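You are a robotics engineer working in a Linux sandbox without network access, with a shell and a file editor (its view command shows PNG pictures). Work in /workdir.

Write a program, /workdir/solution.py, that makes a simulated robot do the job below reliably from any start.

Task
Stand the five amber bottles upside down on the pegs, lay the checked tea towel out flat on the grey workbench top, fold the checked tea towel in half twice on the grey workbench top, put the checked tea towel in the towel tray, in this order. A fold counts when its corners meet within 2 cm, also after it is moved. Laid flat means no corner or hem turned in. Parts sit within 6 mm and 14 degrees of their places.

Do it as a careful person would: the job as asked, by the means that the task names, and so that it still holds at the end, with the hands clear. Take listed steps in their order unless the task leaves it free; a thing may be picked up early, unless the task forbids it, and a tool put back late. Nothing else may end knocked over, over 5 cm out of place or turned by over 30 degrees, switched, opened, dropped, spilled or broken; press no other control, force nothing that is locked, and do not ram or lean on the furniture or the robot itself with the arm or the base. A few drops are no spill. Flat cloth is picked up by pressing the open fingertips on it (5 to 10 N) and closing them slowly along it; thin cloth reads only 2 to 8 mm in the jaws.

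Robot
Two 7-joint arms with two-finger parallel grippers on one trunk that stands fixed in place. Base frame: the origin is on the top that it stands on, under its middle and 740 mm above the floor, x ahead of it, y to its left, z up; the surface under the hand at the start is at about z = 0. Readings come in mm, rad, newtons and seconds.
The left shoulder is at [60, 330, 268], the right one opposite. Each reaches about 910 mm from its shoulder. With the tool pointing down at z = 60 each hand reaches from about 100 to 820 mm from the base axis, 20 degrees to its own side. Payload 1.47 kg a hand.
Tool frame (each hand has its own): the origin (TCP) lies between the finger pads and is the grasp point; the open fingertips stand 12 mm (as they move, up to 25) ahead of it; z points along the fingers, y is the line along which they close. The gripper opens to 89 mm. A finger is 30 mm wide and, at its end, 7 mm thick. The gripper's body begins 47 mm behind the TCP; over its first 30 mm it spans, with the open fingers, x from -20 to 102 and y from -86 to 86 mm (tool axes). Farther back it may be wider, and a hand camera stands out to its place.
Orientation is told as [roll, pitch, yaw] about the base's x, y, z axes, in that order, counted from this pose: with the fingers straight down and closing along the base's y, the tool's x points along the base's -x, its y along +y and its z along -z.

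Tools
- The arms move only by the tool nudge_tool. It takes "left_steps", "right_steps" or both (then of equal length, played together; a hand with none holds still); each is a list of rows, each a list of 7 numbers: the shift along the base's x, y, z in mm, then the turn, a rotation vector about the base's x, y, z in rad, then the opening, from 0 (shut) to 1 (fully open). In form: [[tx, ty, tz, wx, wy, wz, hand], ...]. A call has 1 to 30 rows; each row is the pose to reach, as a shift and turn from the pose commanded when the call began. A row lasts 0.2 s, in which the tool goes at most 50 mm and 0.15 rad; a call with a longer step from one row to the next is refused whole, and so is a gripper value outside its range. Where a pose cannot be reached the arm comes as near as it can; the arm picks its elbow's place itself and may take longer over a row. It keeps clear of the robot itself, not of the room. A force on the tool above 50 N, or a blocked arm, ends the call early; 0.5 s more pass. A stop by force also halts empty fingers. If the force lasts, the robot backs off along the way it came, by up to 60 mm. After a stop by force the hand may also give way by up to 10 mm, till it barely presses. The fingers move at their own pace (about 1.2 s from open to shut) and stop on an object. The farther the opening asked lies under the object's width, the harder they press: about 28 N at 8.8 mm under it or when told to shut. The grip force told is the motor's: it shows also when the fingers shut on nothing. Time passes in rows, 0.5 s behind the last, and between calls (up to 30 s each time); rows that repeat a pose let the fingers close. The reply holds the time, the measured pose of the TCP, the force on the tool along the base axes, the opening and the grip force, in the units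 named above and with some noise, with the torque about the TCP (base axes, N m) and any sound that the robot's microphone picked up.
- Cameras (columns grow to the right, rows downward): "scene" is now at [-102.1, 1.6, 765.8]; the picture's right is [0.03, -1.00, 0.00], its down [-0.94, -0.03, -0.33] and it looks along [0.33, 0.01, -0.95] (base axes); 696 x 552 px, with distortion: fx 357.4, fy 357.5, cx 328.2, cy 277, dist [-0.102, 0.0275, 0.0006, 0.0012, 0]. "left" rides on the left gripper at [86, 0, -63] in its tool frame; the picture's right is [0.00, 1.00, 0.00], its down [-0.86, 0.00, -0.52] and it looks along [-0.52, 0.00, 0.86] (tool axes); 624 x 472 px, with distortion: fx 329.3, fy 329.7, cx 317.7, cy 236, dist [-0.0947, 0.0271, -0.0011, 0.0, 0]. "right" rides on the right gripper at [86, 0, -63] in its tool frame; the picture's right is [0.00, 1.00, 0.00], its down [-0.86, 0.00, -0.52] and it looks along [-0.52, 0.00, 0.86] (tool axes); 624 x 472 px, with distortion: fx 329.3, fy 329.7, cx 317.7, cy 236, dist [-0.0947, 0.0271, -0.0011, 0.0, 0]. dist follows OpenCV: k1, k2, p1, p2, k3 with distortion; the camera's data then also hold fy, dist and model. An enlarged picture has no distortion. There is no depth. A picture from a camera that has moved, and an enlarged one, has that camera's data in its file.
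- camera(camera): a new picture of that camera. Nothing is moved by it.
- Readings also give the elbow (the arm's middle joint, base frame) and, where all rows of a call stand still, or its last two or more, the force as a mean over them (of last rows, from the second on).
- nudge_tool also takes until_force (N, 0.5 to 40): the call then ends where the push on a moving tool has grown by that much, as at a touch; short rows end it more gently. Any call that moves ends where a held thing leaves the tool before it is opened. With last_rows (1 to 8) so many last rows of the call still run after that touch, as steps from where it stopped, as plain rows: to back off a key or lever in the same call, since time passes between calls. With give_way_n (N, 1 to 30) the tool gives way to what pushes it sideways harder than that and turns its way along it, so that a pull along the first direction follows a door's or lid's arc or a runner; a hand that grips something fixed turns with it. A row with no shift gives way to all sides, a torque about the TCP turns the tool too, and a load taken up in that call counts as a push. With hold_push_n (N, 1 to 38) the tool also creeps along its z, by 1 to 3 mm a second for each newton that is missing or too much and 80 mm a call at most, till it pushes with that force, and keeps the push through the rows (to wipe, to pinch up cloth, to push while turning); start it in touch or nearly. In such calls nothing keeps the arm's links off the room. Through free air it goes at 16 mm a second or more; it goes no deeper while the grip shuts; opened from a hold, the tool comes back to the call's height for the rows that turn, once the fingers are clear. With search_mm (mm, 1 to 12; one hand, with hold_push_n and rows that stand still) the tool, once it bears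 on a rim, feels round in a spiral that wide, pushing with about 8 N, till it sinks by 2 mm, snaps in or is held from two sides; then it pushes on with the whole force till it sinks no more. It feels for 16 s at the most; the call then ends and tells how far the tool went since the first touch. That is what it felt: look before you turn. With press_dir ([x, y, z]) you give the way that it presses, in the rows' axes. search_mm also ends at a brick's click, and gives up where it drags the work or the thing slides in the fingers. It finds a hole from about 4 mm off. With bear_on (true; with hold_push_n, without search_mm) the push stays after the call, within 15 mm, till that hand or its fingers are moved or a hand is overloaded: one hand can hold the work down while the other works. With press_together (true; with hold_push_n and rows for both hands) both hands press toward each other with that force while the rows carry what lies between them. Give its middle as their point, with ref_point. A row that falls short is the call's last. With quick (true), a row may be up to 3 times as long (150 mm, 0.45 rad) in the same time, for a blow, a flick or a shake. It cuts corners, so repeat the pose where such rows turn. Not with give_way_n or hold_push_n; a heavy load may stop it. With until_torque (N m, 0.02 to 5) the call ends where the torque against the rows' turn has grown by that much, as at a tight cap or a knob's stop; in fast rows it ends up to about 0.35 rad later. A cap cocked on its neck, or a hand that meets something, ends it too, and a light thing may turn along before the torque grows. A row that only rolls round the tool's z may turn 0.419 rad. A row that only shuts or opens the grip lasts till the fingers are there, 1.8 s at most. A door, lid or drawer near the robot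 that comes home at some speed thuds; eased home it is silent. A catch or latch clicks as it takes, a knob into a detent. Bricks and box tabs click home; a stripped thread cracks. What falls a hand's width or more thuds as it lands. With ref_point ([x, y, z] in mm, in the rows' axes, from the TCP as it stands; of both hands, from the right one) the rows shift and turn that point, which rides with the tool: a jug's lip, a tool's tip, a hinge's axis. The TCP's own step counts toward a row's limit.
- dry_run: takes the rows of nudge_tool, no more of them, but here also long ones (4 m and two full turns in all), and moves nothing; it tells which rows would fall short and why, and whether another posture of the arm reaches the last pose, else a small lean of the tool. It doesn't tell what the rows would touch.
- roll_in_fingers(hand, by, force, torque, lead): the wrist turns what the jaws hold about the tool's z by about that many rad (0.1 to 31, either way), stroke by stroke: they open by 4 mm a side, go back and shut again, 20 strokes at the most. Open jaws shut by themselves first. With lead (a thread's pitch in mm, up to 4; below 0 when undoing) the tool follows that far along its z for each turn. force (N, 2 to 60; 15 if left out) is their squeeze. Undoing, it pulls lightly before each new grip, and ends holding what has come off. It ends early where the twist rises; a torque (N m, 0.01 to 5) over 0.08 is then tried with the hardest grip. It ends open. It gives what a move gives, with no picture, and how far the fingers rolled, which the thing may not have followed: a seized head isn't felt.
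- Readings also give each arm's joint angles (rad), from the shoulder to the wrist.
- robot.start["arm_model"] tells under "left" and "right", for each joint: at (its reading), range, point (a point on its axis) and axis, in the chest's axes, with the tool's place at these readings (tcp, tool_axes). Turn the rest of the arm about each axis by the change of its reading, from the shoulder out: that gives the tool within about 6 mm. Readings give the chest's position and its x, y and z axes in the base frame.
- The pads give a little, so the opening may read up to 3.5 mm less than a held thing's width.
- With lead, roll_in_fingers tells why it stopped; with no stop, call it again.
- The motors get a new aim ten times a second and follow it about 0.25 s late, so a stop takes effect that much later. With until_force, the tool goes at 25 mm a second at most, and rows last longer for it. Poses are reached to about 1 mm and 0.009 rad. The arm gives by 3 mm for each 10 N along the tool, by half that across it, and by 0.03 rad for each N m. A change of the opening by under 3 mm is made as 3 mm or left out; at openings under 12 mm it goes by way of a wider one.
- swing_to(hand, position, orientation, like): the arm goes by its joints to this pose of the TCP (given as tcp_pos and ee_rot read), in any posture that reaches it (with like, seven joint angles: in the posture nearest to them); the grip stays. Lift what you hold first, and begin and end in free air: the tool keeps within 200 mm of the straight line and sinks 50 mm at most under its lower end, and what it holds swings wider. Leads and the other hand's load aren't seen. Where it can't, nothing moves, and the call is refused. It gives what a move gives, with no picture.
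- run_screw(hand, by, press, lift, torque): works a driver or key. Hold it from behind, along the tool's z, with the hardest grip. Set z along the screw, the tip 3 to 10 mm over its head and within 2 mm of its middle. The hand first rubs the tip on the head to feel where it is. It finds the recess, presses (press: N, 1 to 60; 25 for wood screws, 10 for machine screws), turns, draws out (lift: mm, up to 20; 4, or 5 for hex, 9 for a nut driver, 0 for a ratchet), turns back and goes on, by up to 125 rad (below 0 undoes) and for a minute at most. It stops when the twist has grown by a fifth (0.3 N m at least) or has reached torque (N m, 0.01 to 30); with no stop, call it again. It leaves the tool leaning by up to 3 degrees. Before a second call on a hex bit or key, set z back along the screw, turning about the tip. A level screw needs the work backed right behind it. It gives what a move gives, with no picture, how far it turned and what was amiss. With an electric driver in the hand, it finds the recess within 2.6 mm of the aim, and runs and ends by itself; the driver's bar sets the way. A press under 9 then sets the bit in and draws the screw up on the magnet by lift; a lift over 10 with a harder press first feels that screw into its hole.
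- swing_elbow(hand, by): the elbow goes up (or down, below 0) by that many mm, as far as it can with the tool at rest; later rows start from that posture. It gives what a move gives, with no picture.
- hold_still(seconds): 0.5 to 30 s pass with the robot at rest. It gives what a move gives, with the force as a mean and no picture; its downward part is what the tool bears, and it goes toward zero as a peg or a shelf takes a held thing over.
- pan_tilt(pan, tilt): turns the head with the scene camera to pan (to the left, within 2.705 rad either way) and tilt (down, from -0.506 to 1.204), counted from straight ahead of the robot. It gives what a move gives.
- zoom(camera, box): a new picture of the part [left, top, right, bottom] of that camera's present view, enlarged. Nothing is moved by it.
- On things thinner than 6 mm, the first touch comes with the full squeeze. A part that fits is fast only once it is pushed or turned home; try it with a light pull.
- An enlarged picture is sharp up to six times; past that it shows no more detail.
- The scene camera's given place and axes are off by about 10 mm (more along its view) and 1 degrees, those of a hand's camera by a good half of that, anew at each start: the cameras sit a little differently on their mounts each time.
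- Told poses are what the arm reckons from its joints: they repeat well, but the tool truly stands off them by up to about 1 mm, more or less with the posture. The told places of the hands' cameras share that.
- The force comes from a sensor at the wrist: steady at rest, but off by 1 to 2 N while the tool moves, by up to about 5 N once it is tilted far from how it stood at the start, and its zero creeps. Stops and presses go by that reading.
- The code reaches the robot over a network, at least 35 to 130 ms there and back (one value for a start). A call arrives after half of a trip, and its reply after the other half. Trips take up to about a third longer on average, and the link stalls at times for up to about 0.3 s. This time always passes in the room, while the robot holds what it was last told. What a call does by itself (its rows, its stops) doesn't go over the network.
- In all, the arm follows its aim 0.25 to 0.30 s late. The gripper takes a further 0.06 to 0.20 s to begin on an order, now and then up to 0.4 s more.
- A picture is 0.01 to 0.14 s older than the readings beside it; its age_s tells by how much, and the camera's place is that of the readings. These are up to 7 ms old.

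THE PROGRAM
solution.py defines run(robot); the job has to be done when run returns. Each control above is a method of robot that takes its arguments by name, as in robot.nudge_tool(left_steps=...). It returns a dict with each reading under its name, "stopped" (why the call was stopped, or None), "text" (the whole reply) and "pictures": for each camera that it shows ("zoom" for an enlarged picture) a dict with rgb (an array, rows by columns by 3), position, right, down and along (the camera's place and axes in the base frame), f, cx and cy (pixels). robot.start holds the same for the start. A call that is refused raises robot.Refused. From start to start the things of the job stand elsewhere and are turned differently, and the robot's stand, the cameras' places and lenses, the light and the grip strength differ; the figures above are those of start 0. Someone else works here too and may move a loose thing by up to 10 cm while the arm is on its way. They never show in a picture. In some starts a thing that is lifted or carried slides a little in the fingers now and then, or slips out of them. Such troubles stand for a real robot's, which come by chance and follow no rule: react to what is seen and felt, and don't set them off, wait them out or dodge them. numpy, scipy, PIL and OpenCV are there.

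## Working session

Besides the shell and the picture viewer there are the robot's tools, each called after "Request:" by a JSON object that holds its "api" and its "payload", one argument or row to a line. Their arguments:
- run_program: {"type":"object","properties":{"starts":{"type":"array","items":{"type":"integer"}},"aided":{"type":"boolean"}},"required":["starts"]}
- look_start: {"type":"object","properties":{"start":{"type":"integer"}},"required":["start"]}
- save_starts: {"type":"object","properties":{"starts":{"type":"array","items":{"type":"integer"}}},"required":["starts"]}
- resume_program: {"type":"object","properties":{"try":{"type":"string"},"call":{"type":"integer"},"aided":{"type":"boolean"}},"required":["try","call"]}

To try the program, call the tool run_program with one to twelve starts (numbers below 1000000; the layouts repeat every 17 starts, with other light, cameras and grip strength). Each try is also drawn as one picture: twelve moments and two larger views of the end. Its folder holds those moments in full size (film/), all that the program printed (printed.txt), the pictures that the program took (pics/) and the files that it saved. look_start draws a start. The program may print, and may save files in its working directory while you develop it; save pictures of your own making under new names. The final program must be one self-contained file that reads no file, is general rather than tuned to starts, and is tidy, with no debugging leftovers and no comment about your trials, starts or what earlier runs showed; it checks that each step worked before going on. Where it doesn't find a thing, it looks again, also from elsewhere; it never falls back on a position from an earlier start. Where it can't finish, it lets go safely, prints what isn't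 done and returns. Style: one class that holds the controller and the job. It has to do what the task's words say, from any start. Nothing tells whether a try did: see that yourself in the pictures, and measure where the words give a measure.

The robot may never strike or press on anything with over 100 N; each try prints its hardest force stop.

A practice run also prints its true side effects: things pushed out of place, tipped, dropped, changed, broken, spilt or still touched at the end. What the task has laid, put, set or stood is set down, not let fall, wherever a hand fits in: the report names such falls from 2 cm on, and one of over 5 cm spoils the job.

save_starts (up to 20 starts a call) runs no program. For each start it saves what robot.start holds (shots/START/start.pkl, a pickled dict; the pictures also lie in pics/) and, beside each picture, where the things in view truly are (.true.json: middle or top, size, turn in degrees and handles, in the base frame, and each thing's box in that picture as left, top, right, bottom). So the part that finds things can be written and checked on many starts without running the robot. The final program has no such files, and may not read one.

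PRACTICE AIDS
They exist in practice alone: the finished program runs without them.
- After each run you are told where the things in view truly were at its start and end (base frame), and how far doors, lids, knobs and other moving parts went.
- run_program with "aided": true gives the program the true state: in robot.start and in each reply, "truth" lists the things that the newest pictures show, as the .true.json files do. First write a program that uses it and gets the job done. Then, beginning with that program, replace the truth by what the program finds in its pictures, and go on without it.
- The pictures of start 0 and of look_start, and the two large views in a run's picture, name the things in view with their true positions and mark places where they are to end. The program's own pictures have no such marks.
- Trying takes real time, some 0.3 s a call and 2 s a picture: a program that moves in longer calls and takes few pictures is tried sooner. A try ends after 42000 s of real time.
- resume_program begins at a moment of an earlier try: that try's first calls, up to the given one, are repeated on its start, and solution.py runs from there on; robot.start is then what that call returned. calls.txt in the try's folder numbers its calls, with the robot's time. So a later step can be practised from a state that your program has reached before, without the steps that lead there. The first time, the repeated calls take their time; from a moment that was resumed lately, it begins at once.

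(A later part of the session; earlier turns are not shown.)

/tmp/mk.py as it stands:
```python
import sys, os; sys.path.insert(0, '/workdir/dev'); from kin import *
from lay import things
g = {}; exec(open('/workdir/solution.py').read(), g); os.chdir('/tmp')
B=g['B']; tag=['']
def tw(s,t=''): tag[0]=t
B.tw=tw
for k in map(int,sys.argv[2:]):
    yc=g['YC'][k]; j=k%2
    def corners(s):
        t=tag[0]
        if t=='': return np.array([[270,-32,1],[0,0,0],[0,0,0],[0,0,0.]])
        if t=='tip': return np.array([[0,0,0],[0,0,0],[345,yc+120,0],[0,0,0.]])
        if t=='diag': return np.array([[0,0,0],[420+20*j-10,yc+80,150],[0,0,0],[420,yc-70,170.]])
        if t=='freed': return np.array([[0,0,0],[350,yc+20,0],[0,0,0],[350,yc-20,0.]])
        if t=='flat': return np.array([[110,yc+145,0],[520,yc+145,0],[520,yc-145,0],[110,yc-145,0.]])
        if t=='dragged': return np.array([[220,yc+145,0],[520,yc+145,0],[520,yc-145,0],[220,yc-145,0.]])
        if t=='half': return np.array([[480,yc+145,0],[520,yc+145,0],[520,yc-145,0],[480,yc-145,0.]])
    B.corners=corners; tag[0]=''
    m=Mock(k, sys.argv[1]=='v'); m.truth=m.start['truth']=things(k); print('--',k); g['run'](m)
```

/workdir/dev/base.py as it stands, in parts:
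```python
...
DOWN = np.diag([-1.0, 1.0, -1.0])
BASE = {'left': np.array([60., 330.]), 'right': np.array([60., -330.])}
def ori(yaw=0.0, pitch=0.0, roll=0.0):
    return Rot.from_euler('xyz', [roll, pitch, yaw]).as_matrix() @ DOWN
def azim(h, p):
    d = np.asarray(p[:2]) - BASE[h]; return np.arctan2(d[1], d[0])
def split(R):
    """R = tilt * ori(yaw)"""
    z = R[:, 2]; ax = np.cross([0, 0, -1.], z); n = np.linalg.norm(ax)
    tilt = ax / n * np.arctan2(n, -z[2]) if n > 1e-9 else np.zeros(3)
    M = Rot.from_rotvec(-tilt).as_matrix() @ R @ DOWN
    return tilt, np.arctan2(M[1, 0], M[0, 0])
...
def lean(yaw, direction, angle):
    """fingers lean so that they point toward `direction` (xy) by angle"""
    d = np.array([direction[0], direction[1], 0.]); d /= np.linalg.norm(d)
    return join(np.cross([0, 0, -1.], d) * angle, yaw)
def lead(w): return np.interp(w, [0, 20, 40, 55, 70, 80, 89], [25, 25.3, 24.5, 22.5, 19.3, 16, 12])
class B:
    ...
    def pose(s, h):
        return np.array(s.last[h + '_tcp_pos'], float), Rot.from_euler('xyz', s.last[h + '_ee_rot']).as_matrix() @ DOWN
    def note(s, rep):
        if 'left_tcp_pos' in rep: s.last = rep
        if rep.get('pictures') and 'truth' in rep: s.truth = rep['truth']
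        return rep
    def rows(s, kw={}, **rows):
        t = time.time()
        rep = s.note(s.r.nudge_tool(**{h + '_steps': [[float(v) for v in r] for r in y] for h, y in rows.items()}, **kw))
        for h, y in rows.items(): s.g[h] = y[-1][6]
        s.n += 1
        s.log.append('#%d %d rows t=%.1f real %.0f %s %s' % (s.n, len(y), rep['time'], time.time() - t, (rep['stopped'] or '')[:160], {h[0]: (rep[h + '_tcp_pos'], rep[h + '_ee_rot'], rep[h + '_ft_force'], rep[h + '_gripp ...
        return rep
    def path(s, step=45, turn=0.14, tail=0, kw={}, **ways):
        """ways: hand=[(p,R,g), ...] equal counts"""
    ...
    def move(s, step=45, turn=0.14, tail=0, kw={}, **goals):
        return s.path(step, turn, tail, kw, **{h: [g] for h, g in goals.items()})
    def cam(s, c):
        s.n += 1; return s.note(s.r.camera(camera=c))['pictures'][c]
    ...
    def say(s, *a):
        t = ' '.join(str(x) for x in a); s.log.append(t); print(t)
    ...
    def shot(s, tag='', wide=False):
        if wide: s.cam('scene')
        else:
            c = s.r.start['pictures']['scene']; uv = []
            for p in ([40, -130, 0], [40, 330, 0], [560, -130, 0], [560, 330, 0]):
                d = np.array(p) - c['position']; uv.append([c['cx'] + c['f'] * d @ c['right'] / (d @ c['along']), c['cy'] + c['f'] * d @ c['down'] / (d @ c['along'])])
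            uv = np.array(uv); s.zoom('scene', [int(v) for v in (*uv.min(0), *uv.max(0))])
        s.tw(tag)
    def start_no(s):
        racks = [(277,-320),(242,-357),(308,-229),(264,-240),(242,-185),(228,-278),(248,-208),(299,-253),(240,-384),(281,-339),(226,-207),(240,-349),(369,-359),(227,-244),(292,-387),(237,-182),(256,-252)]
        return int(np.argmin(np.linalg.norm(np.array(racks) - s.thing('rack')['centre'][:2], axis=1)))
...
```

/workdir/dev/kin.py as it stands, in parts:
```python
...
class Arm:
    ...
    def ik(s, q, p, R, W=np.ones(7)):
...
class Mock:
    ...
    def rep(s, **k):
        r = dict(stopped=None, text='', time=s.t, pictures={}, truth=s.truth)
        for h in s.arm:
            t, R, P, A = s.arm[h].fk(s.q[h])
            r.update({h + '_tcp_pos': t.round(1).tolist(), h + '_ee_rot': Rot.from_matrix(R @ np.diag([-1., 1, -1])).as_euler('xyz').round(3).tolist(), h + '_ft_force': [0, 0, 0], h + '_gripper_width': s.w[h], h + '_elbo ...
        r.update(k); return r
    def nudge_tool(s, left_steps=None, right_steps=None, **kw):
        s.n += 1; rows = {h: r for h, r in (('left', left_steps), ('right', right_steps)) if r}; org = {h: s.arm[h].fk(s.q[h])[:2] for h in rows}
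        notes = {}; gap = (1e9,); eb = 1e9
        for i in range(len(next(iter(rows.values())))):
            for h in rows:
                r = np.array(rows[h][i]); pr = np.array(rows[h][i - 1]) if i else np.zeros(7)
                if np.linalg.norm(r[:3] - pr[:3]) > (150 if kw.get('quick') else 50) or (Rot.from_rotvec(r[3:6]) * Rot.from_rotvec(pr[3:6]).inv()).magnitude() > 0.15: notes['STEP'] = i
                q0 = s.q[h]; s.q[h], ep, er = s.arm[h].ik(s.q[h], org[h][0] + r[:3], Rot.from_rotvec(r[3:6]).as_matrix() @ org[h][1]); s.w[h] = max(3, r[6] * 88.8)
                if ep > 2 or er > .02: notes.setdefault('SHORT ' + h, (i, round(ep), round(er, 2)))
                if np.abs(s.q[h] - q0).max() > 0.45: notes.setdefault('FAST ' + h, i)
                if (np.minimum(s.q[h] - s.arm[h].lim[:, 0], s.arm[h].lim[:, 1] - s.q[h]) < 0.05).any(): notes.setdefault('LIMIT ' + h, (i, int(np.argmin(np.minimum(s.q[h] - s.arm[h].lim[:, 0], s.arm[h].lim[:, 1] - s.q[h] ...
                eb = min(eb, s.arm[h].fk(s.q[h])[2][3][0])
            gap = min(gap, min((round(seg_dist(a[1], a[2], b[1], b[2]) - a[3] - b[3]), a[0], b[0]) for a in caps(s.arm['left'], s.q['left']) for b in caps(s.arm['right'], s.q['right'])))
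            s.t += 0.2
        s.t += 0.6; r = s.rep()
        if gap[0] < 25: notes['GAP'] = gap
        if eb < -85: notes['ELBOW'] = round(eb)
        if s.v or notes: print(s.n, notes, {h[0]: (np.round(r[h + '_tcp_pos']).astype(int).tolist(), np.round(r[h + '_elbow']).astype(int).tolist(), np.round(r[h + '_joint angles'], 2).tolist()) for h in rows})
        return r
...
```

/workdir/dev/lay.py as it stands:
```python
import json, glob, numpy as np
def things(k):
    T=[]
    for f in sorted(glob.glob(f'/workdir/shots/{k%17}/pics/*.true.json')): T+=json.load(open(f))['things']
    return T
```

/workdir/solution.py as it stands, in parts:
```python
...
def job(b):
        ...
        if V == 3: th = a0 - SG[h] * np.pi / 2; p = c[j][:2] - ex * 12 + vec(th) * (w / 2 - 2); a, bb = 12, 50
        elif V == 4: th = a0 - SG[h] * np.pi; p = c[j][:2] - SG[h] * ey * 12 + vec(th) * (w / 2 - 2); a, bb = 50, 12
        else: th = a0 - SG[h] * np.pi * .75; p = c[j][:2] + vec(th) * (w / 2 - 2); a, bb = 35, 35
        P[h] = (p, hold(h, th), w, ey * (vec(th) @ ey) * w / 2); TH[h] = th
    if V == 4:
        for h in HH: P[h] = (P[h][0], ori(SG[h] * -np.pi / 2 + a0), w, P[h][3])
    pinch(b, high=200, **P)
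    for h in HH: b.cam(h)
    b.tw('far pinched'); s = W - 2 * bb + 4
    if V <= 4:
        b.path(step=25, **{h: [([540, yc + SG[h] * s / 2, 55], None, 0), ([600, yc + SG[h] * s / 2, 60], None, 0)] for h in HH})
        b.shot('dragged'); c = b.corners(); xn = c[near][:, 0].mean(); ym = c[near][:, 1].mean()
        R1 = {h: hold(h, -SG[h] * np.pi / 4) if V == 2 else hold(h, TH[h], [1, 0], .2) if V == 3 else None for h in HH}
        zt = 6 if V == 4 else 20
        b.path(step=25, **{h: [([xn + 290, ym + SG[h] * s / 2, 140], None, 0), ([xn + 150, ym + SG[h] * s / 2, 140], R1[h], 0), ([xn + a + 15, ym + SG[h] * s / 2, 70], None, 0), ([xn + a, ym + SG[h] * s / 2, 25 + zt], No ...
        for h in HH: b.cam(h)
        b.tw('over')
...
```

```bash
cd /workdir; cat > dev/cl.py <<'E'
def unit(v): v = np.array(v, float); return v / np.linalg.norm(v)
def ang(v): return np.arctan2(v[1], v[0])
def vec(a): return np.array([np.cos(a), np.sin(a)])
SG = {'left': 1, 'right': -1}; HH = ('left', 'right'); PI = np.pi
YC = [15, -65, 74, 60, 92, 55, 60, 63, -47, 55, 28, -31, 55, 70, -37, 125, 52]
def other(h): return 'left' if h == 'right' else 'right'
def at(h, p, yaw, g=0, extra=0):
    d = np.array(p[:2], float) - BASE[h]; r = np.linalg.norm(d); az = ang(d)
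    rel = (yaw - az) % (2 * PI); yaw = az + np.clip(rel, .45, 2 * PI - .45)
    near = np.interp(r + np.interp(p[2], [80, 180], [40, 0]), [110, 150, 200, 250, 300], [.85, .72, .5, .25, 0]) + extra
    far = max(0, r - np.interp(p[2], [30, 200, 300, 400, 480, 560], [680, 650, 610, 530, 460, 350])) / 260
    v = np.array([-near, 0]) + far * d / r; n = np.linalg.norm(v)
    return np.array(p, float), (lean(yaw, v, n) if n > 1e-6 else ori(yaw)), g
def stretch(b, most, relax=5):
    d = unit(b.pose('left')[0] - b.pose('right')[0]); s0 = np.linalg.norm(b.pose('left')[0] - b.pose('right')[0])
    n = max(1, min(30, int(np.ceil((most - s0) / 2 / 6))))
    b.rows(kw=dict(until_force=3), left=[[*(d * 6 * (i + 1)), 0, 0, 0, 0] for i in range(n)], right=[[*(-d * 6 * (i + 1)), 0, 0, 0, 0] for i in range(n)])
    s = np.linalg.norm(b.pose('left')[0] - b.pose('right')[0]); b.say('span', round(s))
    return s - relax
def pinch(b, f=7, high=130, **hands):
    """h=(xy, yaw, w, shift)"""
    b.path(tail=1, **{h: [at(h, [*xy, high], y, w / 88.8), ([*xy, lead(w) + 4], ori(y), None)] for h, (xy, y, w, sh) in hands.items()})
    n = 3
    b.rows(kw=dict(hold_push_n=f), **{h: [[0, 0, 0, 0, 0, 0, w / 88.8]] * 3 + [[*(np.array(sh) * (i + 1) / n), 0, 0, 0, 0, w / 88.8 * (1 - (i + 1) / n)] for i in range(n)] for h, (xy, R, w, sh) in hands.items()})
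def tip_pinch(b, h, c, th, w=54, out=2):
    p = c[:2] + vec(th) * (w / 2 - out); y = th + SG[h] * PI / 2
    b.move(**{h: at(h, [*p, 220], y, w / 88.8)})
    pinch(b, **{h: (p, y, w, [0, 0])})
def up(b, h, dz, g=None): return (b.pose(h)[0] + [0, 0, dz], None, g)
def yaw_of(b, h): return split(b.pose(h)[1])[1]
def both(b, pts, ym, s, yaw, step=30, tail=0, g=0):
    """pts: (x, z[, extra lean]); yaw of the left hand, mirrored for the right"""
    return b.path(step=step, tail=tail, **{h: [at(h, [q[0], ym + SG[h] * s / 2, q[1]], SG[h] * yaw, g, *q[2:]) for q in pts] for h in HH})
def to_short_side(b, yc):
    c = b.corners(); dy = c[0][1] + 32
    b.move(left=at('left', [440, 330, 300], .8, 1), right=at('right', [330, -100 + dy, 280], -.47, .8))
    pinch(b, right=([296, -5 + dy], -.47, 70, [0, 0]))
    b.path(right=[([296, 20 + dy, 200], None, 0), at('right', [300, yc + 40, 560], -.9)], tail=4)
    b.path(step=30, right=[at('right', [320, yc + 25, 510], -.9), at('right', [560, yc - 130, 290], -.9)])
    b.shot('tip'); c = b.corners()
    tip_pinch(b, 'left', c[2], ang(b.pose('right')[0][:2] - c[2][:2]))
    b.path(step=40, left=[up(b, 'left', 100), at('left', [420, yc + 200, 400], .4)], right=[up(b, 'right', 50), at('right', [420, yc - 200, 400], -.4)])
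    s = stretch(b, 560, 12)
    b.shot('diag', True); c = b.corners()
    j = 1 if c[1][0] < c[3][0] else 3
    mid = (b.pose('left')[0][1] + b.pose('right')[0][1]) / 2; m = yc - (c[j][1] - mid) * 0.7
    drop = 400 - min(c[1][2], c[3][2])
    both(b, [(320, drop + 20), (360, drop - 10), (545, 90)], m, s, .4)
    keep = 'right' if j == 3 else 'left'; free = other(keep)
    b.shot('laid keep ' + keep)
    b.path(**{free: [up(b, free, 0, .6)] * 4 + [up(b, free, 190, .6)]})
    b.shot('freed'); c = b.corners()
    tip_pinch(b, free, c[j], ang(b.pose(keep)[0][:2] - c[j][:2]) + SG[free] * PI / 4)
    b.path(step=35, **{h: [up(b, h, 140), at(h, [540, yc + SG[h] * 108, 440], SG[h] * .45)] for h in HH})
    s = stretch(b, 300, 8)
    b.shot('short', True)
    return s
def let_go(b, mode, outw, w=56):
    g = w / 88.8
    if mode == 'press':
        b.rows(kw=dict(hold_push_n=3), **{h: [[0, 0, 0, 0, 0, 0, 0]] * 2 + [[*(outw[h] * 24 * (i + 1) / 3), 0, 0, 0, 0, g * (i + 1) / 3] for i in range(3)] + [[*(outw[h] * 24), 0, 0, 0, 0, g]] * 2 for h in outw})
        b.path(**{h: [up(b, h, 70, g)] for h in outw})
    else:
        k = {'air': 0, 'sweep': 40}[mode]
        b.rows(**{h: [[0, 0, 0, 0, 0, 0, g]] + [[*(outw[h] * k * (i + 1) / 3), 0, 0, 0, 0, g] for i in range(3)] + [[*(outw[h] * k), z, 0, 0, 0, g] for z in (20, 60)] for h in outw})
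def park(b, yc):
    b.path(**{h: [at(h, [380, yc + SG[h] * 140, 240], yaw_of(b, h), None), at(h, [470, yc + SG[h] * 270, 300], SG[h] * 1.6, None)] for h in HH})
E
cat > dev/e8.py <<'E'
def job(b):
    k = b.start_no(); yc = YC[k]
    i = [13, 9, 5, 3, 2, 7, 12, 0, 15, 16, 10, 4].index(k)
    mode, ztip, yaw = [('air', 14, .45), ('air', 30, .45), ('sweep', 12, .45), ('air', 20, .0)][i % 4]
    V = 1 + i % 6; b.say('release', mode, ztip, 'V', V)
    s = to_short_side(b, yc)
    both(b, [(570, 330), (400, 160, .2), (300, 110, .3), (200, 80, .2), (148, 22 + ztip, .1)], yc, s, yaw)
    for h in HH: b.cam(h)
    b.tw('held')
    let_go(b, mode, {h: -vec(-SG[h] * PI / 3) for h in HH})
    park(b, yc); b.shot('flat'); c = b.corners()
    far = sorted(np.argsort(-c[:, 0])[:2], key=lambda j: -c[j][1]); near = sorted(np.argsort(c[:, 0])[:2], key=lambda j: -c[j][1])
    if np.linalg.norm(c[far[0]] - c[far[1]]) < 240 or c[far][:, 0].min() < 440: return
    ey = unit(c[far[0]][:2] - c[far[1]][:2]); ex = np.array([ey[1], -ey[0]]); a0 = ang(ex); W = np.linalg.norm(c[far[0]] - c[far[1]])
    w = 52; P = {}; TH = {}
    for h, j in zip(HH, far):
        if V == 3: th = a0 - SG[h] * PI / 2; p = c[j][:2] - ex * 12 + vec(th) * (w / 2 - 2); a, bb = 12, 50; yaw = PI
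        elif V == 4: th = a0 - SG[h] * PI; p = c[j][:2] - SG[h] * ey * 12 + vec(th) * (w / 2 - 2); a, bb = 50, 12; yaw = PI / 2
        else: th = a0 - SG[h] * PI * .75; p = c[j][:2] + vec(th) * (w / 2 - 2); a, bb = 35, 35; yaw = PI * .75
        P[h] = (p, a0 + SG[h] * yaw, w, ey * (vec(th) @ ey) * w / 2); TH[h] = th
    pinch(b, high=200, **P)
    for h in HH: b.cam(h)
    b.tw('far pinched'); s = W - 2 * bb + 4
    if V <= 4:
        both(b, [(540, 55), (620, 60)], yc, s, yaw, 25)
        b.shot('dragged'); c = b.corners(); xn = c[near][:, 0].mean(); ym = c[near][:, 1].mean()
        both(b, [(xn + 290, 140)], ym, s, yaw, 25)
        both(b, [(xn + 150, 140), (xn + a + 15, 70), (xn + a, 25 + (6 if V == 4 else 20))], ym, s, PI * 1.25 if V == 2 else yaw, 25)
        for h in HH: b.cam(h)
        b.tw('over')
        let_go(b, 'sweep' if V == 4 else 'air', {h: np.array([-1., 0]) for h in HH})
    else:
        both(b, [(500, 250), (520, 430)], yc, s, yaw, 30, 3)
        both(b, [(490, 410), (280, 215)], yc, s, yaw, 25)
        b.shot('half'); c = b.corners(); xn = c[near][:, 0].mean(); ym = c[near][:, 1].mean()
        both(b, [(xn - a - 30, 70), (xn - a, 25 + (20 if V == 5 else 6))], ym, s, yaw, 25)
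        for h in HH: b.cam(h)
        b.tw('over')
        let_go(b, 'air' if V == 5 else 'press', {h: -vec(TH[h]) for h in HH})
    park(b, yc); b.shot('fold1')
E
cat dev/base.py dev/cl.py dev/e8.py > solution.py
sed -i "s/if s.v or notes: print(s.n, notes, .*/if s.v or notes: print(s.n, notes, *[h[0] + str(np.round(r[h + '_tcp_pos']).astype(int).tolist()) + (str(np.round(r[h + '_joint angles'], 2).tolist()) if s.v else '') for h in rows])/; s/eb < -85/eb < -100/" dev/kin.py
python3 /tmp/mk.py q 13 9 5 3 2 7 12 0 15 16 10 4 2>&1 | cut -c1-150 | grep -v '^span\|^release' | head -70
```

```text
-- 13
-- 9
-- 5
-- 3
-- 2
13 {'FAST right': 13} l[545, 296, 90] r[545, -260, 90]
-- 7
13 {'LIMIT left': (15, 7)} l[545, 390, 90] r[545, -166, 90]
15 {'LIMIT left': (0, 7)} l[545, 390, 280]
-- 12
23 {'LIMIT right': (22, 1), 'ELBOW': -198} l[148, 201, 34] r[148, -91, 34]
26 {'LIMIT right': (0, 1), 'FAST right': 1, 'SHORT right': (2, 3, np.float64(0.01)), 'ELBOW': -225} l[128, 236, 94] r[128, -126, 94]
27 {'ELBOW': -175} l[470, 325, 300] r[470, -215, 300]
36 {'LIMIT right': (10, 2), 'ELBOW': -130} l[255, 167, 45] r[255, -57, 45]
39 {'LIMIT right': (0, 2), 'ELBOW': -130} l[255, 167, 105] r[255, -57, 105]
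-- 0
-- 15
15 {'LIMIT left': (28, 7)} l[545, 452, 90] r[545, -104, 90]
17 {'LIMIT left': (0, 7)} l[545, 452, 280]
-- 16
-- 10
26 {'LIMIT right': (3, 4)} l[128, 209, 94] r[128, -153, 94]
-- 4
```

```bash
cd /workdir; python3 - <<'E'
s=open('dev/cl.py').read()
s=s.replace("np.clip(rel, .45, 2 * PI - .45)","np.clip(rel, .55, 2 * PI - .55)")
s=s.replace("    b.move(left=at('left', [440, 330, 300], .8, 1), right=at('right', [330, -100 + dy, 280], -.47, .8))\n",
"    swing(b, 'left', [440, 330, 300], .8); swing(b, 'right', [330, -100 + dy, 280], -.47)\n")
s=s.replace("def to_short_side","""def swing(b, h, p, yaw):
    p, R, g = at(h, p, yaw); az = azim(h, p); rel = (yaw - az) % (2 * PI)
    b.n += 1; r = b.note(b.r.swing_to(hand=h, position=p.tolist(), orientation=Rot.from_matrix(R @ DOWN).as_euler('xyz').tolist(), like=[float(v) for v in (-SG[h] * az, -.3, 0, 2.2, 0, 1.3, SG[h] * (rel - PI))]))
    b.log.append('#%d swing t=%.1f %s %s %s' % (b.n, r['time'], r[h + '_tcp_pos'], r[h + '_joint angles'], r[h + '_elbow']))
def to_short_side""")
open('dev/cl.py','w').write(s)
s=open('dev/kin.py').read()
s+='''    def swing_to(s, hand, position, orientation, like):
        s.n += 1; R = Rot.from_euler('xyz', orientation).as_matrix() @ np.diag([-1., 1, -1])
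        s.q[hand], ep, er = s.arm[hand].ik(like, np.array(position), R); s.t += 3
        if s.v or ep > 2: print(s.n, 'swing', hand, round(ep), np.round(like, 2), s.q[hand].round(2))
        return s.rep()
'''
open('dev/kin.py','w').write(s)
E
cat dev/base.py dev/cl.py dev/e8.py > solution.py
python3 /tmp/mk.py v 13 | grep swing; python3 /tmp/mk.py q 13 9 5 3 2 7 12 0 15 16 10 4 2>&1 | cut -c1-150 | grep -v '^span\|^release\|^--' | head -30
```

```text
1 swing left 0 [-0.   -0.3   0.    2.2   0.    1.3  -2.34] [-0.   -0.34 -0.    2.17 -0.    1.3  -2.34]
2 swing right 0 [ 0.71 -0.3   0.    2.2   0.    1.3  -1.97] [ 0.71 -0.42  0.    2.3   0.    1.26 -1.97]
40 {'ELBOW': -111} l[230, 195, 91] r[230, -75, 91]
41 {'ELBOW': -103} l[470, 330, 300] r[470, -210, 300]
```

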